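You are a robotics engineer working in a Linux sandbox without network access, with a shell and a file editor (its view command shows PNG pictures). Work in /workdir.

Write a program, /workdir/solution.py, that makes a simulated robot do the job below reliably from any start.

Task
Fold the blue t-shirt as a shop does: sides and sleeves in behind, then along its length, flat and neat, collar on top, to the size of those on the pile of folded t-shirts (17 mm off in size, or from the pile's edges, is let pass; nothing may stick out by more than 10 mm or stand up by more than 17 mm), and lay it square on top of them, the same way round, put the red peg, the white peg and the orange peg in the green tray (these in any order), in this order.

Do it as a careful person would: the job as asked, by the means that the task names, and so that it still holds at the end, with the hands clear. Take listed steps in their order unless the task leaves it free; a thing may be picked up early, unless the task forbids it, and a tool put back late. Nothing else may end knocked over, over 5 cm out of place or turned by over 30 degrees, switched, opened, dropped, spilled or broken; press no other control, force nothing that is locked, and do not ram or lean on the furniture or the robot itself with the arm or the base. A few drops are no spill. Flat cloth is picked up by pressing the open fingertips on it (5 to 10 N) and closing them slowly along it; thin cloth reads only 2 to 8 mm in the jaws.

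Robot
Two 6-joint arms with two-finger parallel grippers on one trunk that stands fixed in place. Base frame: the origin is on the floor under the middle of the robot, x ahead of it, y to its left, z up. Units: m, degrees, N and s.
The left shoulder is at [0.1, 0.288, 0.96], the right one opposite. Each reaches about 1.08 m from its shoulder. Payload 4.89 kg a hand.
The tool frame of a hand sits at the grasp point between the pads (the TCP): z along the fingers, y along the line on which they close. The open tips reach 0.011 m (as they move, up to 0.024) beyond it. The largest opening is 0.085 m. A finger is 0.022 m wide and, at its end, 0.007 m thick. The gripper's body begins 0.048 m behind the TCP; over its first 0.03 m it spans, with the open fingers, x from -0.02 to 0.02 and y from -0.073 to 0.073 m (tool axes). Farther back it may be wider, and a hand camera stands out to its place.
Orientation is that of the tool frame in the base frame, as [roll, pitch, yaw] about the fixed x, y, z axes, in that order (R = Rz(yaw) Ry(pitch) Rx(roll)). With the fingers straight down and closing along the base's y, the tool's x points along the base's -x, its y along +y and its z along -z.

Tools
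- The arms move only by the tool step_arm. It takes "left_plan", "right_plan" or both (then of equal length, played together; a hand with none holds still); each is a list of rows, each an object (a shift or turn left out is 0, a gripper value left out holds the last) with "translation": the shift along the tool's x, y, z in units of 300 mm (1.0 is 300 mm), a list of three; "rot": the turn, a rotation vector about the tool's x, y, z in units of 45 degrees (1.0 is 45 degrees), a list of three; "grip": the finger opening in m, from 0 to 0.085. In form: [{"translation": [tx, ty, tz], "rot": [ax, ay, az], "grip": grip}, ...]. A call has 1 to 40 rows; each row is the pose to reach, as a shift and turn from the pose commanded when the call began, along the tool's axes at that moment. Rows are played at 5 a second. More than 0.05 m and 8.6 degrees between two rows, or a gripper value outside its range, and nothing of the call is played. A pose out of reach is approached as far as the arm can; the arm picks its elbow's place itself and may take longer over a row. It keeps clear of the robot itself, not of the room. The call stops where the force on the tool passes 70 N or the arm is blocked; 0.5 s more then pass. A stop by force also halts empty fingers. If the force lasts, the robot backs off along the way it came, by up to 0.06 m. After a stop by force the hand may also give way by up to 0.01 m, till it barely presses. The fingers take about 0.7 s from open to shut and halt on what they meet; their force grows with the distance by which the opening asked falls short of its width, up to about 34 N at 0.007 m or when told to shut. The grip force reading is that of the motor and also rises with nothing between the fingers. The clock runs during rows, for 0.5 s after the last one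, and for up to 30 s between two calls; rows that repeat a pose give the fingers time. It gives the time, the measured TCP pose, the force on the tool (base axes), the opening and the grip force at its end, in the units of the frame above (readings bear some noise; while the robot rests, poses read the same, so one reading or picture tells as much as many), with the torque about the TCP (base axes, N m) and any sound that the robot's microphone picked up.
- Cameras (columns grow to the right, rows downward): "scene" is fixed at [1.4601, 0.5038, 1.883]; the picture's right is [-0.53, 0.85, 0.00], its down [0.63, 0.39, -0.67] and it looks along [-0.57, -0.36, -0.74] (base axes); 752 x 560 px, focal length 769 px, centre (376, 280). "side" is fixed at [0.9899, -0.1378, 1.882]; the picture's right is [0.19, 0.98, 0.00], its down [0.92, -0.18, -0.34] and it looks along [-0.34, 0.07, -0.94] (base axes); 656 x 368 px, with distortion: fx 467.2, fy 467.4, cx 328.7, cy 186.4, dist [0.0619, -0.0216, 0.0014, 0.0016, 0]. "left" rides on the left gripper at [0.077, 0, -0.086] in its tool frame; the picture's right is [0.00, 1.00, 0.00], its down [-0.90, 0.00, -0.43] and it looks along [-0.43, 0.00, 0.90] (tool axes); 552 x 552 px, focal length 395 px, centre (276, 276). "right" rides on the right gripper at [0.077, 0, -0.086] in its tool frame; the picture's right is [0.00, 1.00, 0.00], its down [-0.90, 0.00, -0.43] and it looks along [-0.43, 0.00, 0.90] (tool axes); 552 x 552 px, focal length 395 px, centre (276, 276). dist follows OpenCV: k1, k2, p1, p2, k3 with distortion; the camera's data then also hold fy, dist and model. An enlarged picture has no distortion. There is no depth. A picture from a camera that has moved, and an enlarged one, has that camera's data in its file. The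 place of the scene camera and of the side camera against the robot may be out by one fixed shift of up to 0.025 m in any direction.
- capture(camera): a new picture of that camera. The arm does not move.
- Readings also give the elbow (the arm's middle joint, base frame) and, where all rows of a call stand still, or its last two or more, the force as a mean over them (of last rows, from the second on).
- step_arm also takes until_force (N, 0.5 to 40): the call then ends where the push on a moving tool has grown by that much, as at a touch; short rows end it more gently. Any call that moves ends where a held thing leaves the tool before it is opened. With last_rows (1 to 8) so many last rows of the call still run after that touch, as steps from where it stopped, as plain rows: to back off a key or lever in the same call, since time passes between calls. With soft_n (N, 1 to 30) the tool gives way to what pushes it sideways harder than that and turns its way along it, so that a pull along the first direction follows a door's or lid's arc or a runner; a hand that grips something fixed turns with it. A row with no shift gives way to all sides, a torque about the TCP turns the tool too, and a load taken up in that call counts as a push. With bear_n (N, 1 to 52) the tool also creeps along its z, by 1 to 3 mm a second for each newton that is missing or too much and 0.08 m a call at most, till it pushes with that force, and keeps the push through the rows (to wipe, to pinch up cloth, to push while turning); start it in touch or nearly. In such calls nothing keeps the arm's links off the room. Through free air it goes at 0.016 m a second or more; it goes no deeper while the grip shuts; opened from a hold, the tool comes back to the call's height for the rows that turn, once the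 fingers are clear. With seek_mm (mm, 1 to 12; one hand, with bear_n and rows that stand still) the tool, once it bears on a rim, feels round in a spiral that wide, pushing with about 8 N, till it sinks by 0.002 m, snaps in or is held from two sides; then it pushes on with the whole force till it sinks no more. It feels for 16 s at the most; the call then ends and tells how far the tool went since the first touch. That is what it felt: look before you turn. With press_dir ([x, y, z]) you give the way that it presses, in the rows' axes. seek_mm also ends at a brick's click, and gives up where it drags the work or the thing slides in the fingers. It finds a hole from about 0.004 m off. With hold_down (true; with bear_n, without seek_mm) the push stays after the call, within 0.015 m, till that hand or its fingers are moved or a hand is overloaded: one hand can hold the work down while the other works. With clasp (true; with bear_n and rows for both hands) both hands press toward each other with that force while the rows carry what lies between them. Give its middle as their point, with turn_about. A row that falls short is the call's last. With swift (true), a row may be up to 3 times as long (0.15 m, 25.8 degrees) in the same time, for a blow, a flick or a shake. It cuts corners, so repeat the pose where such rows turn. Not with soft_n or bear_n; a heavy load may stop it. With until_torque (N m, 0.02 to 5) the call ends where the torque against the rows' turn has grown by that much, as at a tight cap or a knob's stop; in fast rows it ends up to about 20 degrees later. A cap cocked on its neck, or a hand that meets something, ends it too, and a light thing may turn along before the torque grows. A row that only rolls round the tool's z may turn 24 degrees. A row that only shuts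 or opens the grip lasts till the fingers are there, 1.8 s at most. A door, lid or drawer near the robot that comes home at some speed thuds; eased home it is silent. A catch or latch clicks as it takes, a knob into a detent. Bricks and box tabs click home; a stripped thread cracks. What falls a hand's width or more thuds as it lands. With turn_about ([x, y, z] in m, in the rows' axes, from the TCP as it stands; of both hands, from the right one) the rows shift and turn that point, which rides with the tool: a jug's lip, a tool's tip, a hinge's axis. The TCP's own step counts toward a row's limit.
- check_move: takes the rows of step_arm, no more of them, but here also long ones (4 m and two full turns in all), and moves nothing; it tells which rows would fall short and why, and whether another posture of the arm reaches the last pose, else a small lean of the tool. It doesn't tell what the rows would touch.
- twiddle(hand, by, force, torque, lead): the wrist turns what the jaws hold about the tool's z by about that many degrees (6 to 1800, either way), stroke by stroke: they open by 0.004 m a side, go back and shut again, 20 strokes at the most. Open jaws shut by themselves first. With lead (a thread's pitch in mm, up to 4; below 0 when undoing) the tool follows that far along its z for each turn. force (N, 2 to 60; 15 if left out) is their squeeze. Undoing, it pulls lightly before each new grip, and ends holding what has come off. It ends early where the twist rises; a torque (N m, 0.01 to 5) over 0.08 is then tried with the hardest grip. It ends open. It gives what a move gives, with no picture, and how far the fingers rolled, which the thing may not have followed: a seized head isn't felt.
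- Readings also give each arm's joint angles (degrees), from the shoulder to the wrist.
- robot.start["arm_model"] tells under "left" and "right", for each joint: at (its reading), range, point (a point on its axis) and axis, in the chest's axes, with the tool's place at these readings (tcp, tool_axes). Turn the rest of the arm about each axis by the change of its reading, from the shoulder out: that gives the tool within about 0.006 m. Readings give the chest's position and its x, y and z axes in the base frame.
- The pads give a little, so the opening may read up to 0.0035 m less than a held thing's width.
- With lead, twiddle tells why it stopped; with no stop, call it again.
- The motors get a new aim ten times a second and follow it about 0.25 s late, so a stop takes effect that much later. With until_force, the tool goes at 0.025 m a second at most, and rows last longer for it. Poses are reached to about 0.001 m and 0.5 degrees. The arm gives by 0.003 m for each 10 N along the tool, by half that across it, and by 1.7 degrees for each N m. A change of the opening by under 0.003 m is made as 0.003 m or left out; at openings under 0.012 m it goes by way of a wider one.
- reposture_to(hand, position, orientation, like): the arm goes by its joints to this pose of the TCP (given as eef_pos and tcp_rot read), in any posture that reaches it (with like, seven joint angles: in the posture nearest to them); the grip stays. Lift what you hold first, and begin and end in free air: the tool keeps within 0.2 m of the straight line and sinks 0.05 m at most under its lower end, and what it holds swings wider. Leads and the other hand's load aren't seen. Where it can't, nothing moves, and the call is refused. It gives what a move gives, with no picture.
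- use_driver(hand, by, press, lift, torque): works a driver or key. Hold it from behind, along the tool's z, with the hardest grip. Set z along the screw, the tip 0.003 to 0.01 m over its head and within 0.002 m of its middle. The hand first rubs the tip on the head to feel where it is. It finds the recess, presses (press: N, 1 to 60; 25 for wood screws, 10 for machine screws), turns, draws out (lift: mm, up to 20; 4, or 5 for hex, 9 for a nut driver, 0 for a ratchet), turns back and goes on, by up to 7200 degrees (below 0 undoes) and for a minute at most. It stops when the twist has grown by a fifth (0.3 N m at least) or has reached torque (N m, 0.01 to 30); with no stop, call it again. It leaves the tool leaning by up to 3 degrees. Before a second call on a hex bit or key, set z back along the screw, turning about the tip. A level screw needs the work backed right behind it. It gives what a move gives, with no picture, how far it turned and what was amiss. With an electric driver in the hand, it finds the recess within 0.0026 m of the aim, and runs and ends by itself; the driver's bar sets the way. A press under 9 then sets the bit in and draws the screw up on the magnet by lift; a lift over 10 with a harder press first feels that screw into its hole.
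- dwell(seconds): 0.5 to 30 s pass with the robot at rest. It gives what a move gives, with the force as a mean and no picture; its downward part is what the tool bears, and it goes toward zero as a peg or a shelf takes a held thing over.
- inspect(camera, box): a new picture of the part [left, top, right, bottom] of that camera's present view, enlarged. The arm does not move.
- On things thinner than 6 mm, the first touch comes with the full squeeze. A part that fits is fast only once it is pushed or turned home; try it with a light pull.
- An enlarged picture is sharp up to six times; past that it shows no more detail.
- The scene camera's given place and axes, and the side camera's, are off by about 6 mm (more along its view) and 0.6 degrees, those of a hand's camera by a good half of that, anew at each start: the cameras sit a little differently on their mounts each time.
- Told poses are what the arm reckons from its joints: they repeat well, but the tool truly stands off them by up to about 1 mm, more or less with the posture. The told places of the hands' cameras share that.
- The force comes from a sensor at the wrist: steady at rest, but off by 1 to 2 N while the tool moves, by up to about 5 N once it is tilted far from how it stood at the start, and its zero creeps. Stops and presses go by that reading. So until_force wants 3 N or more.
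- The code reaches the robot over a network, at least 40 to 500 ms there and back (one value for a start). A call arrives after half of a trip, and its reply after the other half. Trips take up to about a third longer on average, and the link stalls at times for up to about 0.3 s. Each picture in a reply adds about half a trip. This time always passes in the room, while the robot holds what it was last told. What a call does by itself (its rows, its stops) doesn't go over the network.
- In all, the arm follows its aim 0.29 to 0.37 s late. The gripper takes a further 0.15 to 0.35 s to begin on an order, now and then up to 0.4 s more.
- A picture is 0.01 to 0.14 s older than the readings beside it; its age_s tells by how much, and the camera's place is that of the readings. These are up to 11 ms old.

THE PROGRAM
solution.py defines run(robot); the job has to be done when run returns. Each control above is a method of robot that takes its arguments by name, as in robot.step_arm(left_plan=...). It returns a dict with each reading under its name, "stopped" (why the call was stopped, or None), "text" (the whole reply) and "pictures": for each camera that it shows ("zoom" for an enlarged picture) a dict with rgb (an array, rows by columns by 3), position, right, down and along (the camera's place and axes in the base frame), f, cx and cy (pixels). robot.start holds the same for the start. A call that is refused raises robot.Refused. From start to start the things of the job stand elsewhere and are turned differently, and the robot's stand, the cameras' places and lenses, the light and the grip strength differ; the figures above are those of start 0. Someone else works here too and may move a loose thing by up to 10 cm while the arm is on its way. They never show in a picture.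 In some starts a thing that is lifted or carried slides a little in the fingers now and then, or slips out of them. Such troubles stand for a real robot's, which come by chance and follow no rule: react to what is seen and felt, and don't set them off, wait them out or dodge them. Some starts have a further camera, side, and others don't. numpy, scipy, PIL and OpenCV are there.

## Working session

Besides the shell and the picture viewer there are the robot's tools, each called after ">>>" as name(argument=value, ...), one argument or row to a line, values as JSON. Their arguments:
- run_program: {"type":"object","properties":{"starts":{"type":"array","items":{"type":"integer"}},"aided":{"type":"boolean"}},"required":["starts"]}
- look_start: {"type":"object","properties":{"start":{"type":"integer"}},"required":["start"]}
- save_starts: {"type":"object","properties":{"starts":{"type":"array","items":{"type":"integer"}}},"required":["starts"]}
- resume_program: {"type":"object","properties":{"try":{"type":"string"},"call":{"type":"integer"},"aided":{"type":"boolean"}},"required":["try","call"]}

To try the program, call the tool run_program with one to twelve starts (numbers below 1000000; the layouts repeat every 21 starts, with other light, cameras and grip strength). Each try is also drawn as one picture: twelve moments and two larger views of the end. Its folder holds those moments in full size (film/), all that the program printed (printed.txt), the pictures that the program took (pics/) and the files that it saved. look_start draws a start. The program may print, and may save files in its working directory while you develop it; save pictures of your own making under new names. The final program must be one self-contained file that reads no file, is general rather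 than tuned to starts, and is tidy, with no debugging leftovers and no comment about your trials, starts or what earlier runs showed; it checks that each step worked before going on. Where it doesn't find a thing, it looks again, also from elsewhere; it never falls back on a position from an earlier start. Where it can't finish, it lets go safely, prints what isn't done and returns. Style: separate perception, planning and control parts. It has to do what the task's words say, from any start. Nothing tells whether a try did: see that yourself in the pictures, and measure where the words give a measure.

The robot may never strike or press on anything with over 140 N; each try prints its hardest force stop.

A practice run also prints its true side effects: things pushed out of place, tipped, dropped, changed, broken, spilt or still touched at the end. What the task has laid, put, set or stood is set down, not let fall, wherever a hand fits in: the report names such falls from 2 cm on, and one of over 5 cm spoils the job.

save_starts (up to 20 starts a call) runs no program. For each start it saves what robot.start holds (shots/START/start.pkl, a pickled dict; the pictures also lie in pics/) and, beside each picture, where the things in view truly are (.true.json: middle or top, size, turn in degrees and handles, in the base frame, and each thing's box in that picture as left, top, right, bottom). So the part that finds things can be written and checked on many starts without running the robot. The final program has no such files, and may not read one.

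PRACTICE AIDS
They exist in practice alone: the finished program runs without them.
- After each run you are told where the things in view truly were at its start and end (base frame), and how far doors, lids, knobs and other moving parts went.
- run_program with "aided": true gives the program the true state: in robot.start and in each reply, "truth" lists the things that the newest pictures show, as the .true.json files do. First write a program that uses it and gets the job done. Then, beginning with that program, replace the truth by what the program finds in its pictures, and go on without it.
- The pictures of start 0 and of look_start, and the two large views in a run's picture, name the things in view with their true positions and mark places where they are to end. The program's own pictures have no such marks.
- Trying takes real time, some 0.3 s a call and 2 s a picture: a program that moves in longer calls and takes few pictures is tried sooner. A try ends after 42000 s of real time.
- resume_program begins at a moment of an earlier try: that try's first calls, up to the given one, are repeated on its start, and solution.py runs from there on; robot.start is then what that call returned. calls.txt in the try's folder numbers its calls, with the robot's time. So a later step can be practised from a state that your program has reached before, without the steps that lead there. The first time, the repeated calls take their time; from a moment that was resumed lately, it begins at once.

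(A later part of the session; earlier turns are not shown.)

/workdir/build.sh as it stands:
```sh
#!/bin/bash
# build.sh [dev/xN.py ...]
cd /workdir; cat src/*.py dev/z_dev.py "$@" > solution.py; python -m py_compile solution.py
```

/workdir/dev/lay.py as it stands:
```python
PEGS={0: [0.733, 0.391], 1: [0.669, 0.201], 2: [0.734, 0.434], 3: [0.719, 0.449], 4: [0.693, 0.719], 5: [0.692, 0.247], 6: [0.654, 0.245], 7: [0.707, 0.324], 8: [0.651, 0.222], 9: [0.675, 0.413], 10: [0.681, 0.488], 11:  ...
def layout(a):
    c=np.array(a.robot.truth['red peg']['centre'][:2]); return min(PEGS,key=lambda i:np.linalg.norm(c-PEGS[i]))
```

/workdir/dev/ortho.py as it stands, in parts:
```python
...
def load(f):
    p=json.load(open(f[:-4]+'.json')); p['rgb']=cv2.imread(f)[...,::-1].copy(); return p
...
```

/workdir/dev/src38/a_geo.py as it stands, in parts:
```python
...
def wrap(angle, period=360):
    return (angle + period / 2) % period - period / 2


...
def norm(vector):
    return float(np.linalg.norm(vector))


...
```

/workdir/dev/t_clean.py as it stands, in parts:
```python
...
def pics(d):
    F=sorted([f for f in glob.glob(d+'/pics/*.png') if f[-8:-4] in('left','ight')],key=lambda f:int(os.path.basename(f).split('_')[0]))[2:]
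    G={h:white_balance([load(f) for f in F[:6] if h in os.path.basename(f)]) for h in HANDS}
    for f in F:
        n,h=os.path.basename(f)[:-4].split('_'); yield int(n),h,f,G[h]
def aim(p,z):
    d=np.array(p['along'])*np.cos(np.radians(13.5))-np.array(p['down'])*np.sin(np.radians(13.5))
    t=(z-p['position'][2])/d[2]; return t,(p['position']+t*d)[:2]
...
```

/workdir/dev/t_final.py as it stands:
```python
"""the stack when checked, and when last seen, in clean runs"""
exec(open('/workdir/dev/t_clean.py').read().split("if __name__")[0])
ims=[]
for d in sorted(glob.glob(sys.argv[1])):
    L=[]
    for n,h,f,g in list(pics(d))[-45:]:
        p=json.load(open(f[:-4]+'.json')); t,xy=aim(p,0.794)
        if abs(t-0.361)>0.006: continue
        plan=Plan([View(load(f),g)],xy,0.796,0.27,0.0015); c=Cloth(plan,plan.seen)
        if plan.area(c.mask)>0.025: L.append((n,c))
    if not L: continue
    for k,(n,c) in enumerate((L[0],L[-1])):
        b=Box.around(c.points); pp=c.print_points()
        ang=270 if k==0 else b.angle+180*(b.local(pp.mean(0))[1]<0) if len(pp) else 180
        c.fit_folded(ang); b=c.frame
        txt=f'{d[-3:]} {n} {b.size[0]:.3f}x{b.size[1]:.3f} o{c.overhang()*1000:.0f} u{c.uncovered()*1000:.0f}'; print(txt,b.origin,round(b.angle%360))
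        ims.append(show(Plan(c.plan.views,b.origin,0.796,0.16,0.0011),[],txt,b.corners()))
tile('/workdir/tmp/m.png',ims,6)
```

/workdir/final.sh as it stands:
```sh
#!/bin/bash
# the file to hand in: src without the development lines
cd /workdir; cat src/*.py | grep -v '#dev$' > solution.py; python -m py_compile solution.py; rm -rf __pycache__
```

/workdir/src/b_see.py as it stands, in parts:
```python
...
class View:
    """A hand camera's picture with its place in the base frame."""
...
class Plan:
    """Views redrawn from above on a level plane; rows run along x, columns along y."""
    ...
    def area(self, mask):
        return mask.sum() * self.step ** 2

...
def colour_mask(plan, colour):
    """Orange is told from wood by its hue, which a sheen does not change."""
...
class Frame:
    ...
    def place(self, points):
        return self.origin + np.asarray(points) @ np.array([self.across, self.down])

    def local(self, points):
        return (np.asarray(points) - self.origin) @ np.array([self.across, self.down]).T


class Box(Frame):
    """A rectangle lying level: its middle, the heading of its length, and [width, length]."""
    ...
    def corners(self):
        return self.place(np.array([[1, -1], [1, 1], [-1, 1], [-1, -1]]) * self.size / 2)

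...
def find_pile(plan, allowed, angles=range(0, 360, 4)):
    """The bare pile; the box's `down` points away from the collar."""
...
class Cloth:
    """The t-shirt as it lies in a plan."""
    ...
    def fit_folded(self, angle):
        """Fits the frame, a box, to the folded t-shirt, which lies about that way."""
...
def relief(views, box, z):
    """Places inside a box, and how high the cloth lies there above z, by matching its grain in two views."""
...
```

```bash
cd /workdir; grep -n "COLLAR_GOAL *[=,]\|COLLAR_HOLD," dev/src3[02]/f_shirt.py dev/src29/f_shirt.py; ./build.sh dev/lay.py; python dev/t_clean.py 'runs/032_start*' | grep -v strip | awk '/start/{print;next}{print}' | cut -c1-18,50-100 | head -120; ./final.sh
```

```text
dev/src30/f_shirt.py:11:COLLAR_HOLD, COLLAR_GOAL = 0.042, 0.398
dev/src32/f_shirt.py:11:COLLAR_HOLD, COLLAR_GOAL = 0.042, 0.398
dev/src29/f_shirt.py:11:COLLAR_HOLD, COLLAR_GOAL = 0.042, 0.398
runs/032_start100
runs/032_start101
   187 r packet ai.075] 99 [0.179 0.239] out 0.0113
   289 r packet ai.067] 93 [0.18  0.234] out 0.0055
   296 l packet ai] 258 [0.166 0.225] out 0.0054
   405 r packet ai.069] 94 [0.18  0.226] out 0.0062
   412 l packet ai] 259 [0.168 0.22 ] out 0.0077
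   626 l packet ai] 268 [0.184 0.226] out 0.0034
   632 l packet ai] 88 [0.184 0.223] out 0.0104
   646 l packet ai] 88 [0.184 0.224] out 0.0103
   663 r pile   ai.196] 85 [0.194 0.227] out 0.0091
runs/032_start102
   229 r packet ai.05 ] 272 [0.188 0.204] out 0.0066
   416 l packet ai] 270 [0.18  0.209] out 0.0054
   549 l packet ai] 267 [0.187 0.211] out 0.0103
   651 l packet ai266 [0.193 0.231] out 0.0052
   657 l packet ai] 269 [0.194 0.23 ] out 0.0049
   671 l packet ai269 [0.194 0.23 ] out 0.0048
   687 r pile   ai.168] 268 [0.195 0.23 ] out 0.0058
runs/032_start103
   187 r packet ai.236] 101 [0.189 0.221] out 0.0053
   194 l packet ai] 88 [0.19  0.226] out 0.0083
   237 l packet ai] 266 [0.195 0.229] out 0.0064
   262 r pile   ai.201] 84 [0.195 0.219] out 0.0144
   268 r pile   ai.201] 84 [0.194 0.219] out 0.0137
runs/032_start104
   272 r packet ai.247] 86 [0.187 0.228] out 0.0043
   279 l packet ai] 272 [0.185 0.227] out 0.0036
   302 l packet ai] 272 [0.186 0.227] out 0.0042
   319 r pile   ai.199] 90 [0.19  0.215] out 0.0086
runs/032_start105
   230 r packet ai.048] 274 [0.191 0.209] out 0.0107
   550 l packet ai] 271 [0.181 0.219] out 0.0070
   556 l packet ai] 270 [0.18 0.22] out 0.0082
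   601 l packet ai] 270 [0.181 0.224] out 0.0053
   618 r pile   ai.191] 267 [0.183 0.218] out 0.0114
   803 l packet ai] 89 [0.182 0.213] out 0.0025
   898 r packet ai.048] 274 [0.186 0.218] out 0.0126
   904 l packet ai] 84 [0.181 0.214] out 0.0138
   911 l packet ai] 89 [0.182 0.213] out 0.0163
   931 l packet ai] 269 [0.179 0.223] out 0.0064
   946 r pile   ai.198] 266 [0.187 0.223] out 0.0091
runs/032_start106
   266 r packet ai.233] 282 [0.179 0.2  ] out 0.0066
   493 r packet ai.234] 274 [0.18  0.209] out 0.0084
   582 l packet ai] 85 [0.179 0.217] out 0.0072
   588 l packet ai] 269 [0.179 0.224] out 0.0041
   603 l packet ai] 269 [0.18  0.224] out 0.0043
   620 r pile   ai.195] 268 [0.179 0.218] out 0.0070
runs/032_start107
   218 r packet ai.049] 274 [0.197 0.209] out 0.0116
   313 l packet ai] 271 [0.183 0.207] out 0.0031
   379 r packet ai.077] 96 [0.187 0.235] out 0.0091
   386 l packet ai] 84 [0.176 0.221] out 0.0187
   392 l packet ai] 88 [0.178 0.221] out 0.0197
   423 l packet ai] 88 [0.18  0.224] out 0.0183
   440 r pile   ai21] 85 [0.19 0.23] out 0.0110
runs/032_start96
   236 r packet ai.222] 274 [0.171 0.206] out 0.0119
   449 l packet ai] 85 [0.182 0.217] out 0.0075
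   455 l packet ai] 269 [0.182 0.221] out 0.0055
   471 l packet ai] 270 [0.182 0.221] out 0.0057
   487 r pile   ai.197] 269 [0.186 0.216] out 0.0105
  1051 r packet ai.232] 282 [0.175 0.218] out 0.0120
  1057 l packet ai] 86 [0.179 0.22 ] out 0.0125
  1073 l packet ai] 86 [0.179 0.22 ] out 0.0137
  1088 r pile   ai.198] 268 [0.179 0.22 ] out 0.0083
runs/032_start97
   256 r packet ai.248] 87 [0.187 0.213] out 0.0043
   504 r packet ai.238] 274 [0.192 0.202] out 0.0105
   661 l packet ai] 269 [0.184 0.217] out 0.0053
   818 r packet ai.244] 91 [0.182 0.227] out 0.0040
   824 l packet ai] 264 [0.181 0.225] out 0.0051
   831 l packet ai] 269 [0.182 0.227] out 0.0044
   846 l packet ai] 269 [0.181 0.228] out 0.0044
   870 r pile   ai.202] 268 [0.189 0.22 ] out 0.0068
runs/032_start98
   175 l packet ai] 262 [0.182 0.225] out 0.0044
   181 l packet ai] 268 [0.181 0.226] out 0.0035
   198 l packet ai] 268 [0.18  0.226] out 0.0037
   216 r pile   ai.196] 86 [0.189 0.216] out 0.0091
runs/032_start99
   165 r packet ai.23 ] 270 [0.184 0.211] out 0.0150
   172 l packet ai] 86 [0.183 0.21 ] out 0.0145
   189 l packet ai] 86 [0.183 0.21 ] out 0.0152
   300 r packet ai.241] 93 [0.186 0.226] out 0.0040
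   306 l packet ai] 88 [0.186 0.215] out 0.0107
   527 l packet ai] 84 [0.199 0.212] out 0.0068
   748 l packet ai] 85 [0.186 0.218] out 0.0096
   837 r packet ai.241] 91 [0.184 0.23 ] out 0.0069
   844 l packet ai] 87 [0.184 0.225] out 0.0110
   859 l packet ai] 86 [0.183 0.225] out 0.0120
   875 r pile   ai.199] 84 [0.193 0.22 ] out 0.0083
   880 r pile   ai.199] 84 [0.192 0.22 ] out 0.0084
```

```bash
cd /workdir; ./final.sh; python - <<'E'
import ast,re,collections
s=open('solution.py').read(); t=ast.parse(s)
words=collections.Counter(re.findall(r'[A-Za-z_]\w*',s))
names=set()
for n in ast.walk(t):
    if isinstance(n,(ast.FunctionDef,ast.ClassDef)): names.add(n.name)
    if isinstance(n,ast.Name): names.add(n.id)
    if isinstance(n,ast.arg): names.add(n.arg)
import builtins
print('once:',[n for n in names if words[n]==1 and not hasattr(builtins,n)])
defined={n.name for n in ast.walk(t) if isinstance(n,(ast.FunctionDef,ast.ClassDef))}|{n.id for n in ast.walk(t) if isinstance(n,ast.Name) and isinstance(n.ctx,ast.Store)}|{n.arg for n in ast.walk(t) if isinstance(n,ast.arg)}
print('undefined:',{n.id for n in ast.walk(t) if isinstance(n,ast.Name)}-defined-set(dir(builtins)))
print([ (i+1,len(l)) for i,l in enumerate(s.split('\n')) if len(l)>120]); print(len(s.split('\n')))
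print([l for l in s.split('\n') if '#' in l and '-----' not in l])
E
mkdir -p dev/src43; cp src/* dev/src43/; cp solution.py dev/src43/solution.txt; diff dev/src38/solution.txt solution.py
```

```text
once: []
undefined: {'ndimage', 'cv2', 'Rotation', 'optimize', 'refusal', 'trouble', 'itertools', 'np', 'contextlib', 'heapq'}
[]
1888
['# The last two arise where a picture holds nothing to measure.', '# Geometry and arm model', '#', '# A pose is [x, y, z, yaw, lean_x, lean_y], placed at the ends of the pads.  At', '# yaw 0 and no lean the fingers point down and close along y, with the camera', '# towards the robot.  The lean is the level direction in which the fingers are', '# swung, times the angle.', '# Perception: pictures and outlines', '# Perception: the table and the rigid things on it', '# Perception: the t-shirt', '# Planning', '# Control', '# The job: the table and its rigid things', '    # Looking', '    # Pegs', '    # Pile and basket', '# The job: the t-shirt']
389a390
> PILE_OUTLINE = mirrored([(0, -0.09), (0.052, -0.103), (0.089, -0.087), (0.089, 0.113), (0, 0.113)])
440,443c441,451
<     half = [(0, 0.013), (0.052, 0), (0.089, 0.016), (0.089, 0.216), (0, 0.216)]
<     frame, share = fit_outline(plan, mask, mirrored(half), 1, angles)
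<     box = Box(frame.place([0, 0.103]), frame.angle % 360, PILE_SIZE)
<     return (box if share > 0.6 else None), 1 - share
---
>     frame, share = fit_outline(plan, mask, PILE_OUTLINE, 1, angles)
>     return (Box(frame.origin, frame.angle % 360, PILE_SIZE) if share > 0.6 else None), 1 - share
> 
> 
> def find_slip(plan, allowed, pile):
>     """How far the white t-shirt of the pile sticks out from under the red one, by direction from the pile's heading."""
>     gap, outline = pile.gap(plan.xy), pile.place(PILE_OUTLINE[:, :2])
>     white = plan.tidied(colour_mask(plan, "white") & allowed & (gap < 0.06), cv2.MORPH_OPEN, 0.003)
>     points = np.vstack([outline, plan.xy[ndimage.binary_propagation(white & (gap < 0.012), mask=white)]])
>     return {turn: np.max(points @ unit(pile.angle + turn)) - np.max(outline @ unit(pile.angle + turn))
>             for turn in (0, 90, 180, 270)}
867c875
<         for tilt, lean in itertools.product((0, 5, 10, 15), (10, 18, 26) if abs(wrap(away - ahead)) < 85 else (8,)):
---
>         for tilt, lean in itertools.product((0, 5, 10, 15), (10, 18, 26) if abs(wrap(away - ahead)) < 85 else (8, 3)):
873a882,897
> def push_way(box, direction):
>     hand = nearer_hand(box.origin)
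>     return hand, direction, 180 * int(abs(wrap(box.angle + direction - outward(hand, box.origin))) > 120)
> 
> 
> def plan_squaring(pile, slip, obstacles, z):
>     """The way and the route of a push that brings the top of the pile back over its bottom; None if none is due."""
>     for direction in sorted(slip, key=slip.get, reverse=True):
>         way = push_way(pile, direction)
>         end = pile.moved(pile.origin + (slip[direction] + 0.01) * unit(pile.angle + direction))
>         poses = [push_pose(pile, way, obstacles, z, PUSH_LEAD), push_pose(end, way, obstacles, z)]
>         if slip[direction] > 0.02 and all(q is not None for q in poses):
>             return way, [end]
>     return None
> 
> 
899,900c923
<             hand = nearer_hand(box.origin)
<             other = (hand, direction, 180 * int(abs(wrap(box.angle + direction - outward(hand, box.origin))) > 120))
---
>             other = push_way(box, direction)
1168a1192,1197
>     def see_slip(self):
>         xy, z = self.pile.origin, self.z + 0.4 * PILE_HEIGHT
>         plan = Plan([self.view(nearer_hand(xy), xy, z, 0.44)], xy, z, 0.22, 0.0015)
>         room = np.min([box.gap(plan.xy) for box in self.things(but=self.pile)] + [-self.top.gap(plan.xy)], axis=0)
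>         return find_slip(plan, room > 0.004, self.pile)
> 
1309a1339,1348
>     def place_pile(self, goal):
>         """Brings the bare pile to a goal near the robot, and pushes it square if its t-shirts have slid apart."""
>         self.move_pile(goal)
>         for _ in range(4):
>             push = plan_squaring(self.pile, self.see_slip(), self.things(but=self.pile), self.z + 0.002)
>             if not push:
>                 break
>             self.push_pile(*push)
>             self.move_pile(goal)
> 
1367c1406
< STRIP_SIZE, PACKET_SIZE = (0.18, 0.433), (0.184, 0.229)
---
> STRIP_SIZE, PACKET_SIZE = (0.18, 0.433), (0.187, 0.231)
1371c1410
< COLLAR_HOLD, COLLAR_GOAL, COLLAR_DRIFT = 0.042, 0.409, np.array([0.003, 0.0])
---
> COLLAR_HOLD, COLLAR_GOAL, COLLAR_DRIFT = 0.042, 0.405, np.array([0.003, 0.0])
1441a1481,1485
>     def release(self, hands, opening, rise):
>         arms, openings = self.arms, dict.fromkeys(hands, opening)
>         if not arms.play({hand: [shifted(arms.q[hand], z=rise)] * 3 for hand in hands}, openings):
>             arms.grip(openings)
> 
1445c1489
<         arms.play({hand: [shifted(arms.q[hand], z=0.004)] * 3 for hand in hands}, dict.fromkeys(hands, 0.028))
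---
>         self.release(hands, 0.028, 0.004)
1451c1495
<         arms.play({hand: [shifted(arms.q[hand], z=0.003)] * 3 for hand in HANDS}, dict.fromkeys(HANDS, opening))
---
>         self.release(HANDS, opening, 0.003)
1676c1720
<     def see_folded(self, box, height=0.014, slack=0.013, overhang=0.0095):
---
>     def see_folded(self, box, height=0.014, slack=0.0165, overhang=0.0095):
1705c1749
<         return self.see_folded(Box(box.place([0, 0.12]), box.angle + 180, PACKET_SIZE), slack=0.015)
---
>         return self.see_folded(Box(box.place([0, 0.12]), box.angle + 180, PACKET_SIZE))
1746c1790
<         table.move_pile(table.pile.moved(box.place([0, box.size[1] / 2 + 0.148]), box.angle))
---
>         table.place_pile(table.pile.moved(box.place([0, box.size[1] / 2 + 0.148]), box.angle))
1767c1811
<         cloth = self.see_folded(pile, PILE_HEIGHT + 0.014, 0.016, 0.01)
---
>         cloth = self.see_folded(pile, PILE_HEIGHT + 0.014, 0.0155, 0.01)
```

>>> run_program(
  starts=[120,121,122,123,124,125,126,127,128,129,130,131],
)

```text
start 120: the program ran to its end; ended at 691 s after 332 calls; force stops 0; side effects: none; picture: runs/043_start120/film.png
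truly, at the start (base frame, m): blue t-shirt middle [0.896, 0.093, 0.775], its own corners (two of the hem, then the upper outer ends) [[0.943, 0.07, 0.747], [0.878, 0.079, 0.747], [0.81, 0.077, 0.747], [0.964, 0.126, 0.747]], the middle of its top edge [0.842, 0.111, 0.768], 21% lying open; red peg middle [0.697, 0.258, 0.748], turned 18.0 degrees; peg dish top [0.68, -0.69, 0.744], turned -90.0 degrees; white peg middle [0.668, 0.156, 0.748], turned -82.0 degrees; orange peg middle [0.739, -0.132, 0.748], turned 7.0 degrees; wicker basket middle [0.897, 0.087, 0.775], turned -3.0 degrees
truly, at the end (base frame, m): blue t-shirt middle [0.897, -0.694, 0.794], its own corners (two of the hem, then the upper outer ends) [[0.969, -0.688, 0.789], [0.948, -0.733, 0.789], [0.966, -0.678, 0.805], [0.962, -0.628, 0.794]], the middle of its top edge [1.021, -0.707, 0.78], 29% lying open; red peg middle [0.708, -0.695, 0.752], turned -90.0 degrees; peg dish top [0.681, -0.693, 0.744], turned -90.0 degrees; white peg middle [0.653, -0.694, 0.752], turned 90.0 degrees; orange peg middle [0.681, -0.701, 0.752], turned -90.0 degrees; green tray middle [0.681, -0.693, 0.757], turned -90.0 degrees

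start 121: the program ran to its end; ended at 854 s after 402 calls; force stops 0; side effects: none; picture: runs/043_start121/film.png
truly, at the start (base frame, m): blue t-shirt middle [0.896, -0.003, 0.775], its own corners (two of the hem, then the upper outer ends) [[0.948, -0.011, 0.747], [0.883, -0.021, 0.747], [0.818, -0.043, 0.747], [0.951, 0.049, 0.747]], the middle of its top edge [0.839, -0.002, 0.768], 20% lying open; red peg middle [0.667, 0.075, 0.748], turned 26.0 degrees; peg dish top [0.68, -0.79, 0.744], turned -90.0 degrees; white peg middle [0.654, -0.018, 0.748], turned -30.0 degrees; orange peg middle [0.651, -0.157, 0.748], turned -72.0 degrees
truly, at the end (base frame, m): blue t-shirt middle [0.934, -0.715, 0.794], its own corners (two of the hem, then the upper outer ends) [[0.985, -0.638, 0.792], [1.017, -0.703, 0.788], [0.942, -0.658, 0.797], [0.984, -0.682, 0.789]], the middle of its top edge [1.025, -0.653, 0.78], 28% lying open; red peg middle [0.71, -0.788, 0.752], turned -90.0 degrees; peg dish top [0.68, -0.79, 0.744], turned -90.0 degrees; white peg middle [0.655, -0.786, 0.752], turned -90.0 degrees; orange peg middle [0.682, -0.785, 0.752], turned 90.0 degrees; green tray middle [0.68, -0.79, 0.757], turned -90.0 degrees
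Beginning anew, as the t-shirt is not folded neatly to size.

start 122: the program ran to its end; ended at 3096 s after 1380 calls; force stops 0; side effects: none; picture: runs/043_start122/film.png
truly, at the start (base frame, m): blue t-shirt middle [0.897, 0.342, 0.775], its own corners (two of the hem, then the upper outer ends) [[0.948, 0.329, 0.747], [0.882, 0.324, 0.747], [0.816, 0.309, 0.747], [0.956, 0.389, 0.747]], the middle of its top edge [0.841, 0.348, 0.768], 20% lying open; red peg middle [0.654, 0.402, 0.748], turned -11.0 degrees; peg dish top [0.68, -0.49, 0.744], turned -90.0 degrees; white peg middle [0.65, 0.263, 0.748], turned 30.0 degrees; orange peg middle [0.73, 0.083, 0.748], turned -49.0 degrees; wicker basket middle [0.899, 0.337, 0.775], turned 9.0 degrees
truly, at the end (base frame, m): blue t-shirt middle [1.008, -0.545, 0.793], its own corners (two of the hem, then the upper outer ends) [[1.092, -0.516, 0.792], [1.083, -0.578, 0.787], [1.057, -0.497, 0.802], [1.05, -0.478, 0.792]], the middle of its top edge [1.126, -0.539, 0.783], 28% lying open; red peg middle [0.658, -0.487, 0.752], turned -90.0 degrees; peg dish top [0.683, -0.49, 0.744], turned -90.0 degrees; white peg middle [0.685, -0.488, 0.752], turned -87.0 degrees; orange peg middle [0.713, -0.488, 0.752], turned -89.0 degrees; green tray middle [0.683, -0.49, 0.757], turned -90.0 degrees
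Trying again, as the t-shirt is not folded neatly to size.
Trying again, as the t-shirt is not folded neatly to size.
Beginning anew, as the t-shirt does not lie square on the pile.
Beginning anew, as the t-shirt is not folded neatly to size.

start 123: the program ran to its end; ended at 767 s after 402 calls; force stops 0; side effects: none; picture: runs/043_start123/film.png
truly, at the start (base frame, m): blue t-shirt middle [0.876, 0.43, 0.775], its own corners (two of the hem, then the upper outer ends) [[0.921, 0.403, 0.747], [0.857, 0.418, 0.747], [0.789, 0.422, 0.747], [0.947, 0.458, 0.747]], the middle of its top edge [0.824, 0.453, 0.768], 20% lying open; red peg middle [0.645, 0.436, 0.748], turned 163.0 degrees; peg dish top [0.68, -0.39, 0.744], turned -90.0 degrees; white peg middle [0.645, 0.377, 0.748], turned 8.0 degrees; orange peg middle [0.683, 0.153, 0.748], turned -135.0 degrees
truly, at the end (base frame, m): blue t-shirt middle [0.906, -0.435, 0.793], its own corners (two of the hem, then the upper outer ends) [[0.963, -0.368, 0.788], [0.992, -0.462, 0.791], [0.962, -0.398, 0.787], [0.953, -0.461, 0.797]], the middle of its top edge [1.018, -0.392, 0.783], 30% lying open; red peg middle [0.703, -0.391, 0.752], turned -89.0 degrees; peg dish top [0.677, -0.389, 0.744], turned -88.0 degrees; white peg middle [0.648, -0.389, 0.752], turned 91.0 degrees; orange peg middle [0.679, -0.388, 0.752], turned -90.0 degrees; green tray middle [0.677, -0.389, 0.757], turned -88.0 degrees

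start 124: the program ran to its end; ended at 859 s after 374 calls; force stops 0; side effects: none; picture: runs/043_start124/film.png
truly, at the start (base frame, m): blue t-shirt middle [0.903, 0.049, 0.775], its own corners (two of the hem, then the upper outer ends) [[0.953, 0.033, 0.747], [0.887, 0.033, 0.747], [0.82, 0.022, 0.747], [0.965, 0.092, 0.747]], the middle of its top edge [0.847, 0.059, 0.768], 20% lying open; red peg middle [0.671, 0.146, 0.748], turned -78.0 degrees; peg dish top [0.68, -0.79, 0.744], turned -90.0 degrees; white peg middle [0.667, 0.01, 0.748], turned -6.0 degrees; orange peg middle [0.653, -0.075, 0.748], turned 91.0 degrees; wicker basket middle [0.905, 0.044, 0.775], turned 5.0 degrees
truly, at the end (base frame, m): blue t-shirt middle [0.946, -0.696, 0.793], its own corners (two of the hem, then the upper outer ends) [[1.028, -0.688, 0.792], [0.986, -0.759, 0.787], [1.007, -0.693, 0.792], [1.021, -0.646, 0.794]], the middle of its top edge [1.056, -0.747, 0.777], 31% lying open; red peg middle [0.708, -0.785, 0.752], turned 90.0 degrees; peg dish top [0.677, -0.79, 0.744], turned -90.0 degrees; white peg middle [0.653, -0.787, 0.752], turned -90.0 degrees; orange peg middle [0.675, -0.788, 0.752], turned -89.0 degrees; green tray middle [0.677, -0.79, 0.757], turned -90.0 degrees

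start 125: the program ran to its end; ended at 890 s after 448 calls; force stops 0; side effects: none; picture: runs/043_start125/film.png
truly, at the start (base frame, m): blue t-shirt middle [0.916, 0.237, 0.775], its own corners (two of the hem, then the upper outer ends) [[0.963, 0.214, 0.747], [0.898, 0.224, 0.747], [0.83, 0.223, 0.747], [0.984, 0.27, 0.747]], the middle of its top edge [0.863, 0.256, 0.768], 21% lying open; red peg middle [0.685, 0.32, 0.748], turned 176.0 degrees; peg dish top [0.68, -0.59, 0.744], turned -90.0 degrees; white peg middle [0.662, 0.202, 0.748], turned 28.0 degrees; orange peg middle [0.666, 0.062, 0.748], turned 4.0 degrees
truly, at the end (base frame, m): blue t-shirt middle [0.968, -0.587, 0.793], its own corners (two of the hem, then the upper outer ends) [[1.044, -0.566, 0.789], [1.038, -0.617, 0.79], [1.036, -0.632, 0.794], [1.01, -0.639, 0.799]], the middle of its top edge [1.089, -0.595, 0.783], 29% lying open; red peg middle [0.702, -0.597, 0.752], turned 90.0 degrees; peg dish top [0.677, -0.592, 0.744], turned -90.0 degrees; white peg middle [0.675, -0.599, 0.752], turned -90.0 degrees; orange peg middle [0.648, -0.6, 0.752], turned -90.0 degrees; green tray middle [0.677, -0.592, 0.757], turned -90.0 degrees
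Trying again, as the t-shirt is not folded neatly to size.

start 126: the program ran to its end; ended at 700 s after 366 calls; force stops 0; side effects: none; picture: runs/043_start126/film.png
truly, at the start (base frame, m): blue t-shirt middle [0.955, 0.29, 0.775], its own corners (two of the hem, then the upper outer ends) [[1.0, 0.264, 0.747], [0.935, 0.277, 0.747], [0.867, 0.279, 0.747], [1.024, 0.32, 0.747]], the middle of its top edge [0.902, 0.311, 0.768], 20% lying open; red peg middle [0.733, 0.391, 0.748], turned -5.0 degrees; peg dish top [0.73, -0.54, 0.744], turned -90.0 degrees; white peg middle [0.71, 0.256, 0.748], turned -8.0 degrees; orange peg middle [0.808, 0.061, 0.748], turned 2.0 degrees
truly, at the end (base frame, m): blue t-shirt middle [1.021, -0.418, 0.793], its own corners (two of the hem, then the upper outer ends) [[1.091, -0.402, 0.79], [1.057, -0.463, 0.79], [1.091, -0.406, 0.798], [1.084, -0.423, 0.788]], the middle of its top edge [1.15, -0.442, 0.781], 32% lying open; red peg middle [0.739, -0.543, 0.752], turned -90.0 degrees; peg dish top [0.734, -0.54, 0.744], turned -90.0 degrees; white peg middle [0.712, -0.537, 0.752], turned -91.0 degrees; orange peg middle [0.767, -0.538, 0.752], turned -89.0 degrees; green tray middle [0.734, -0.54, 0.757], turned -90.0 degrees

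start 127: the program ran to its end; ended at 553 s after 293 calls; force stops 0; side effects: none; picture: runs/043_start127/film.png
truly, at the start (base frame, m): blue t-shirt middle [0.91, 0.086, 0.775], its own corners (two of the hem, then the upper outer ends) [[0.962, 0.081, 0.747], [0.897, 0.066, 0.747], [0.834, 0.04, 0.747], [0.961, 0.141, 0.747]], the middle of its top edge [0.853, 0.083, 0.768], 20% lying open; red peg middle [0.669, 0.202, 0.748], turned 158.0 degrees; peg dish top [0.68, -0.74, 0.744], turned -90.0 degrees; white peg middle [0.656, 0.079, 0.748], turned -20.0 degrees; orange peg middle [0.666, 0.008, 0.748], turned -10.0 degrees; wicker basket middle [0.913, 0.081, 0.775], turned 17.0 degrees
truly, at the end (base frame, m): blue t-shirt middle [0.939, -0.625, 0.794], its own corners (two of the hem, then the upper outer ends) [[0.995, -0.571, 0.79], [1.011, -0.625, 0.788], [0.967, -0.567, 0.805], [0.963, -0.537, 0.796]], the middle of its top edge [1.052, -0.579, 0.777], 29% lying open; red peg middle [0.709, -0.739, 0.752], turned 89.0 degrees; peg dish top [0.681, -0.74, 0.744], turned -90.0 degrees; white peg middle [0.654, -0.735, 0.752], turned -90.0 degrees; orange peg middle [0.686, -0.737, 0.752], turned -90.0 degrees; green tray middle [0.681, -0.74, 0.757], turned -90.0 degrees

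start 128: the program ran to its end; ended at 1466 s after 715 calls; force stops 0; side effects: none; picture: runs/043_start128/film.png
truly, at the start (base frame, m): blue t-shirt middle [0.957, 0.379, 0.775], its own corners (two of the hem, then the upper outer ends) [[0.998, 0.346, 0.747], [0.936, 0.37, 0.747], [0.87, 0.384, 0.747], [1.031, 0.396, 0.747]], the middle of its top edge [0.909, 0.409, 0.768], 20% lying open; red peg middle [0.734, 0.434, 0.748], turned -92.0 degrees; peg dish top [0.73, -0.44, 0.744], turned -90.0 degrees; white peg middle [0.712, 0.353, 0.748], turned -2.0 degrees; orange peg middle [0.691, 0.177, 0.748], turned -88.0 degrees; wicker basket middle [0.957, 0.373, 0.775], turned -17.0 degrees
truly, at the end (base frame, m): blue t-shirt middle [0.938, -0.474, 0.794], its own corners (two of the hem, then the upper outer ends) [[1.023, -0.447, 0.789], [1.006, -0.516, 0.79], [0.996, -0.491, 0.787], [0.96, -0.515, 0.8]], the middle of its top edge [1.054, -0.494, 0.783], 29% lying open; red peg middle [0.757, -0.438, 0.752], turned 90.0 degrees; peg dish top [0.73, -0.44, 0.744], turned -90.0 degrees; white peg middle [0.704, -0.44, 0.752], turned -90.0 degrees; orange peg middle [0.731, -0.44, 0.752], turned -90.0 degrees; green tray middle [0.73, -0.44, 0.757], turned -90.0 degrees
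Trying again, as the first side is not folded straight.
Trying again, as the t-shirt is not folded neatly to size.
Beginning anew, as the t-shirt does not lie square on the pile.

start 129: the program ran to its end; ended at 915 s after 449 calls; force stops 0; side effects: none; picture: runs/043_start129/film.png
truly, at the start (base frame, m): blue t-shirt middle [0.968, 0.371, 0.775], its own corners (two of the hem, then the upper outer ends) [[1.013, 0.345, 0.747], [0.949, 0.359, 0.747], [0.88, 0.361, 0.747], [1.037, 0.401, 0.747]], the middle of its top edge [0.915, 0.392, 0.768], 20% lying open; red peg middle [0.719, 0.449, 0.748], turned -3.0 degrees; peg dish top [0.73, -0.44, 0.744], turned -90.0 degrees; white peg middle [0.699, 0.401, 0.748], turned 3.0 degrees; orange peg middle [0.743, 0.192, 0.748], turned -125.0 degrees
truly, at the end (base frame, m): blue t-shirt middle [1.002, -0.406, 0.793], its own corners (two of the hem, then the upper outer ends) [[1.035, -0.344, 0.79], [1.052, -0.411, 0.79], [1.048, -0.352, 0.802], [1.04, -0.333, 0.791]], the middle of its top edge [1.106, -0.338, 0.764], 31% lying open; red peg middle [0.754, -0.439, 0.752], turned -90.0 degrees; peg dish top [0.727, -0.44, 0.744], turned -90.0 degrees; white peg middle [0.699, -0.44, 0.752], turned -90.0 degrees; orange peg middle [0.728, -0.439, 0.752], turned 89.0 degrees; green tray middle [0.727, -0.44, 0.757], turned -90.0 degrees
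Trying again, as the t-shirt is not folded neatly to size.

start 130: the program ran to its end; ended at 1379 s after 614 calls; force stops 0; side effects: none; picture: runs/043_start130/film.png
truly, at the start (base frame, m): blue t-shirt middle [0.905, 0.592, 0.775], its own corners (two of the hem, then the upper outer ends) [[0.952, 0.569, 0.747], [0.887, 0.578, 0.747], [0.818, 0.576, 0.747], [0.972, 0.626, 0.747]], the middle of its top edge [0.851, 0.61, 0.768], 21% lying open; red peg middle [0.693, 0.719, 0.748], turned 66.0 degrees; peg dish top [0.68, -0.19, 0.744], turned -90.0 degrees; white peg middle [0.664, 0.61, 0.748], turned 17.0 degrees; orange peg middle [0.707, 0.487, 0.748], turned -101.0 degrees
truly, at the end (base frame, m): blue t-shirt middle [0.945, -0.078, 0.793], its own corners (two of the hem, then the upper outer ends) [[0.987, -0.017, 0.791], [1.026, -0.088, 0.788], [0.963, -0.017, 0.801], [1.006, -0.064, 0.787]], the middle of its top edge [1.056, -0.025, 0.778], 31% lying open; red peg middle [0.681, -0.188, 0.752], turned -90.0 degrees; peg dish top [0.68, -0.19, 0.744], turned -90.0 degrees; white peg middle [0.653, -0.187, 0.752], turned -91.0 degrees; orange peg middle [0.709, -0.193, 0.752], turned 89.0 degrees
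Trying again, as the t-shirt is not folded neatly to size.
Trying again, as the t-shirt is not folded neatly to size.

start 131: the program ran to its end; ended at 690 s after 343 calls; force stops 0; side effects: none; picture: runs/043_start131/film.png
truly, at the start (base frame, m): blue t-shirt middle [0.872, 0.066, 0.775], its own corners (two of the hem, then the upper outer ends) [[0.92, 0.046, 0.747], [0.854, 0.052, 0.747], [0.786, 0.046, 0.747], [0.938, 0.103, 0.747]], the middle of its top edge [0.817, 0.082, 0.768], 20% lying open; red peg middle [0.692, 0.246, 0.748], turned 32.0 degrees; peg dish top [0.68, -0.69, 0.744], turned -90.0 degrees; white peg middle [0.658, 0.099, 0.748], turned -5.0 degrees; orange peg middle [0.691, 0.001, 0.748], turned -102.0 degrees
truly, at the end (base frame, m): blue t-shirt middle [0.925, -0.599, 0.793], its own corners (two of the hem, then the upper outer ends) [[0.989, -0.582, 0.788], [0.98, -0.635, 0.787], [0.979, -0.578, 0.806], [0.977, -0.554, 0.794]], the middle of its top edge [1.052, -0.589, 0.777], 30% lying open; red peg middle [0.713, -0.688, 0.752], turned -90.0 degrees; peg dish top [0.682, -0.69, 0.744], turned -90.0 degrees; white peg middle [0.657, -0.688, 0.752], turned -90.0 degrees; orange peg middle [0.684, -0.687, 0.752], turned 89.0 degrees; green tray middle [0.682, -0.69, 0.757], turned -90.0 degrees
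```

```bash
cd /workdir; head -5 dev/tl.py; python dev/t_final.py 'runs/043*'; cmp solution.py dev/src43/solution.txt
```

```text
import sys,json,time,glob,os
for _f in sorted(glob.glob('/workdir/src/[a-c]*.py')): exec(compile(open(_f).read(),_f,'exec'))
np.set_printoptions(precision=3,suppress=True,linewidth=200)
def load(f):
    p=json.load(open(f[:-4]+'.json')); p['rgb']=cv2.imread(f)[...,::-1].copy(); return p
120 283 0.178x0.231 o7 u0 [ 0.697 -0.204] 266
120 303 0.177x0.228 o7 u0 [ 0.901 -0.7  ] 169
121 369 0.185x0.217 o8 u0 [ 0.717 -0.193] 271
121 388 0.185x0.212 o11 u10 [ 0.942 -0.712] 213
122 1351 0.181x0.222 o6 u4 [ 0.68 -0.2 ] 265
122 1370 0.181x0.221 o7 u7 [ 1.019 -0.548] 182
123 334 0.193x0.228 o2 u0 [ 0.723 -0.179] 267
123 352 0.191x0.223 o4 u0 [ 0.911 -0.431] 201
124 321 0.190x0.224 o7 u0 [ 0.715 -0.192] 269
124 360 0.190x0.220 o7 u6 [ 0.95  -0.701] 156
125 380 0.179x0.228 o6 u1 [ 0.712 -0.202] 266
125 404 0.176x0.224 o7 u0 [ 0.97 -0.59] 173
126 310 0.195x0.244 o3 u0 [ 0.776 -0.202] 271
126 328 0.196x0.243 o3 u0 [ 1.035 -0.425] 166
127 250 0.179x0.224 o5 u0 [ 0.703 -0.193] 265
127 270 0.177x0.218 o3 u0 [ 0.945 -0.621] 203
128 647 0.193x0.220 o7 u1 [ 0.773 -0.19 ] 265
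128 664 0.192x0.214 o8 u0 [ 0.945 -0.47 ] 170
129 366 0.186x0.234 o5 u0 [ 0.766 -0.202] 266
129 384 0.186x0.225 o6 u0 [ 1.002 -0.403] 206
130 601 0.193x0.233 o4 u0 [0.715 0.033] 268
130 611 0.187x0.219 o6 u0 [ 0.952 -0.079] 207
131 293 0.185x0.226 o5 u0 [ 0.712 -0.197] 266
131 325 0.184x0.226 o5 u0 [ 0.933 -0.603] 178
```

View /workdir/tmp/m.png

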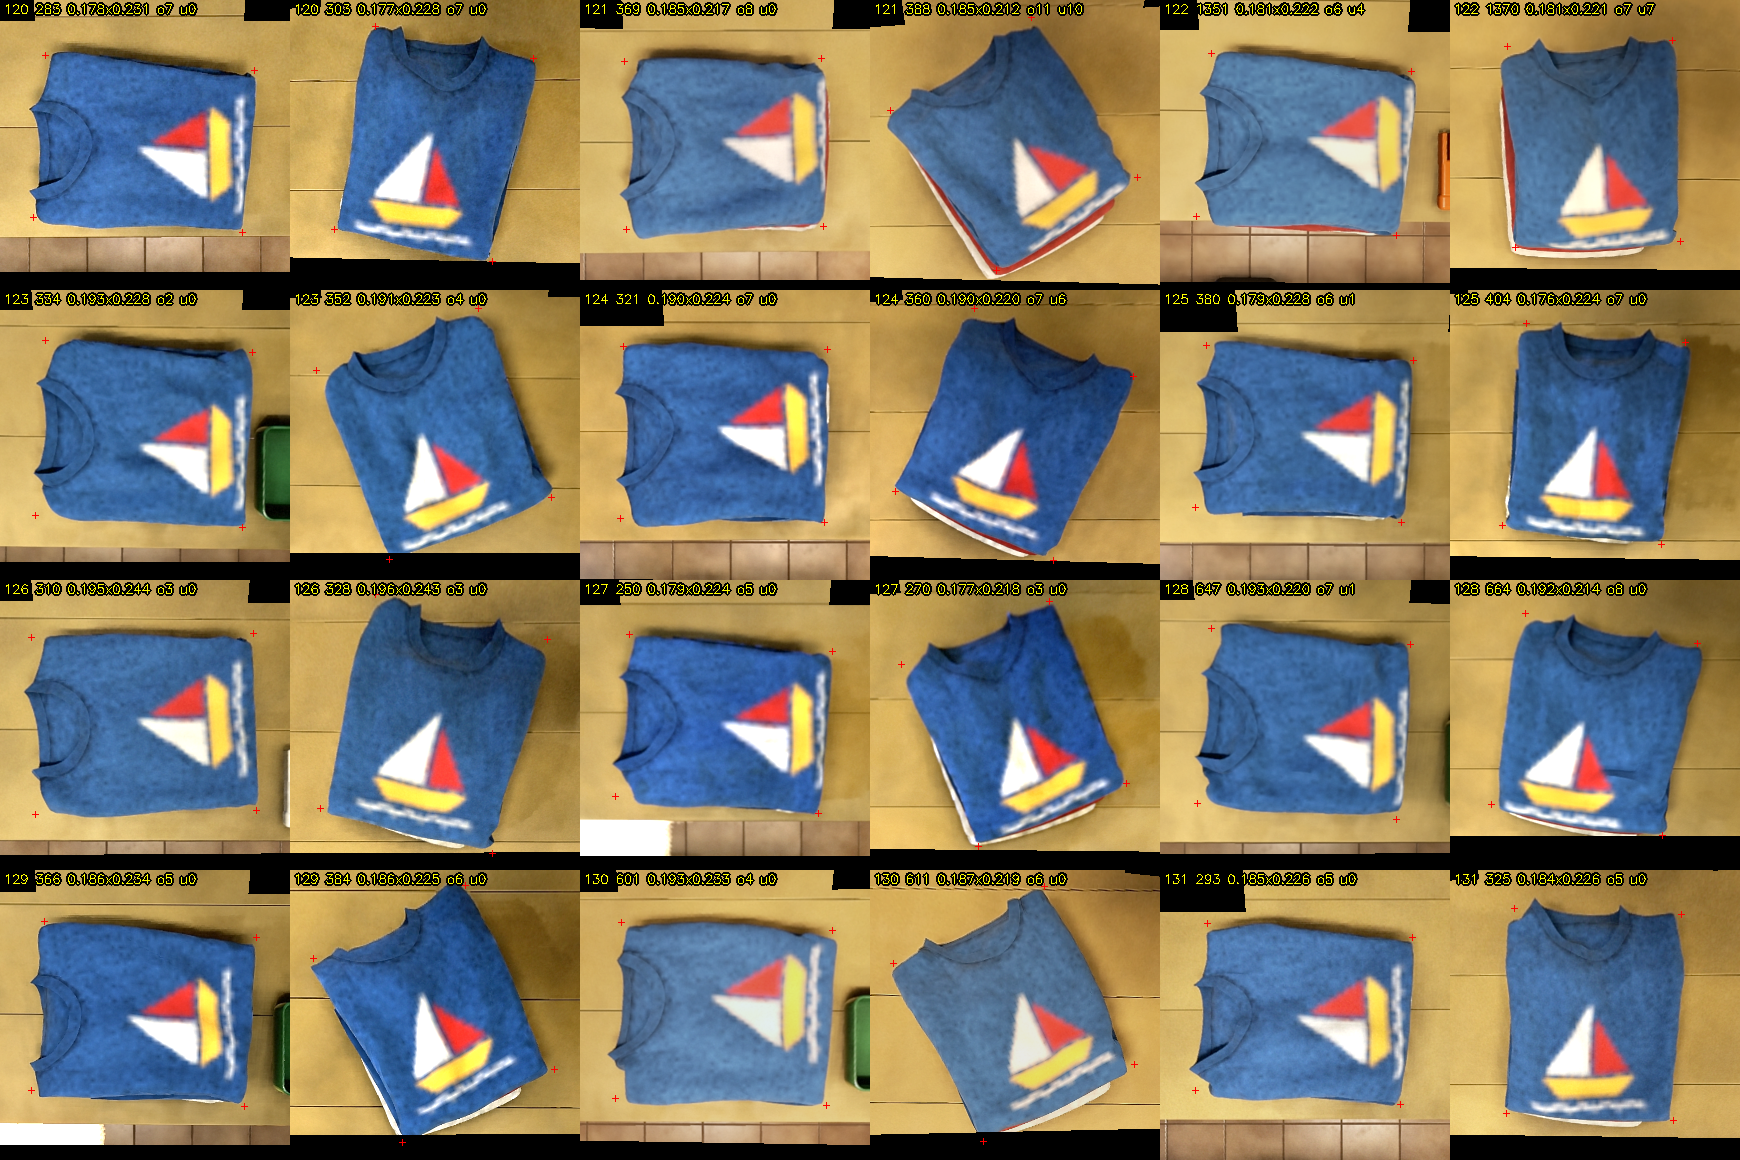

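```bash
cd /workdir; cat > dev/t_edges.py <<'E'
"""shirt edges against the pile's, and relief, in clean runs"""
exec(open('/workdir/dev/t_clean.py').read().split("if __name__")[0])
for d in sorted(glob.glob(sys.argv[1])):
    P=list(pics(d))[-48:]; pile=None; k0=None
    for k,(n,h,f,g) in enumerate(P):
        p=json.load(open(f[:-4]+'.json')); t,xy=aim(p,0.778)
        if abs(t-0.36)>0.005 or xy[0]>0.82: continue
        plan=Plan([View(load(f),g)],xy,0.778,0.26,0.0015)
        if plan.area(colour_mask(plan,'red'))<0.025: continue
        b=find_pile(plan,plan.seen,range(240,300,3))[0]
        if b: pile,k0=b,k
    for k,(n,h,f,g) in list(enumerate(P))[k0+1:]:
        p=json.load(open(f[:-4]+'.json')); t,xy=aim(p,0.796)
        if abs(t-0.3616)>0.004 or norm(xy-pile.origin)>0.012: continue
        plan=Plan([View(load(f),g)],xy,0.796,0.27,0.0015); c=Cloth(plan,plan.seen); c.fit_folded(pile.angle); b=c.frame
        o=pile.local(b.origin); half=(b.size-pile.size)/2
        views=[View(load(f),g) for n,h,f,g in P[k-2:k]]
        pl,H=relief(views,Box(pile.place([0,0.006]),pile.angle,pile.size-[0.008,0.035]),0.782)
        print(d[-3:],n,'centre',(o*1000).round(),'turn',round(wrap(b.angle-pile.angle),1),'edges out: sides',np.round(1000*np.array([half[0]+o[0],half[0]-o[0]])),'fold',round(1000*(half[1]+o[1])),'collar',round(1000*(half[1]-o[1])),'corner',round(1000*np.abs(pile.local(b.corners())-pile.local(pile.corners())).max()),'height med/max',np.round(1000*np.percentile(H,[50,100])))
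        break
E
python dev/t_edges.py 'runs/043*'; python - <<'E'
import cv2,glob,numpy as np
ims=[]
for d in sorted(glob.glob('/workdir/runs/043*')):
    im=cv2.imread(d+'/film.png')[600:]; im=np.hstack([im[:,50:590],im[:,760:1160]]); im=cv2.resize(im,None,fx=0.68,fy=0.68,interpolation=cv2.INTER_AREA)
    cv2.putText(im,d[-3:],(5,20),0,0.7,(0,255,255),2); ims.append(im)
cv2.imwrite('/workdir/tmp/m2.png',np.vstack([np.hstack(ims[i:i+3]) for i in range(0,12,3)]))
E
```

```text
120 283 centre [-0.  4.] turn 0.9 edges out: sides [-6. -5.] fold 5 collar -3 corner 7 height med/max [24. 35.]
121 369 centre [ 7. -6.] turn 2.5 edges out: sides [ 5. -9.] fold -12 collar -1 corner 16 height med/max [28. 37.]
122 1351 centre [10.  1.] turn -0.8 edges out: sides [  6. -14.] fold -3 collar -4 corner 16 height med/max [25. 37.]
123 334 centre [-2.  6.] turn -0.6 edges out: sides [-0.  4.] fold 5 collar -6 corner 7 height med/max [22. 32.]
124 333 centre [-4. -1.] turn 1.7 edges out: sides [-3.  5.] fold -2 collar -1 corner 8 height med/max [16. 31.]
125 385 centre [4. 6.] turn -0.7 edges out: sides [ -1. -10.] fold 6 collar -6 corner 11 height med/max [21. 31.]
126 310 centre [3. 2.] turn 0.6 edges out: sides [ 6. -0.] fold 10 collar 5 corner 11 height med/max [26. 36.]
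127 250 centre [ 5. -2.] turn 2.0 edges out: sides [ -0. -10.] fold -5 collar 0 corner 14 height med/max [19. 30.]
128 647 centre [4. 1.] turn -2.9 edges out: sides [ 6. -2.] fold -4 collar -5 corner 11 height med/max [26. 39.]
129 366 centre [4. 0.] turn 0.6 edges out: sides [ 3. -5.] fold 3 collar 3 corner 7 height med/max [21. 39.]
130 601 centre [2. 1.] turn -0.0 edges out: sides [ 4. -0.] fold 3 collar 1 corner 4 height med/max [27. 38.]
131 305 centre [ 2. -2.] turn 1.4 edges out: sides [ 0. -4.] fold -2 collar 1 corner 7 height med/max [22. 34.]
```

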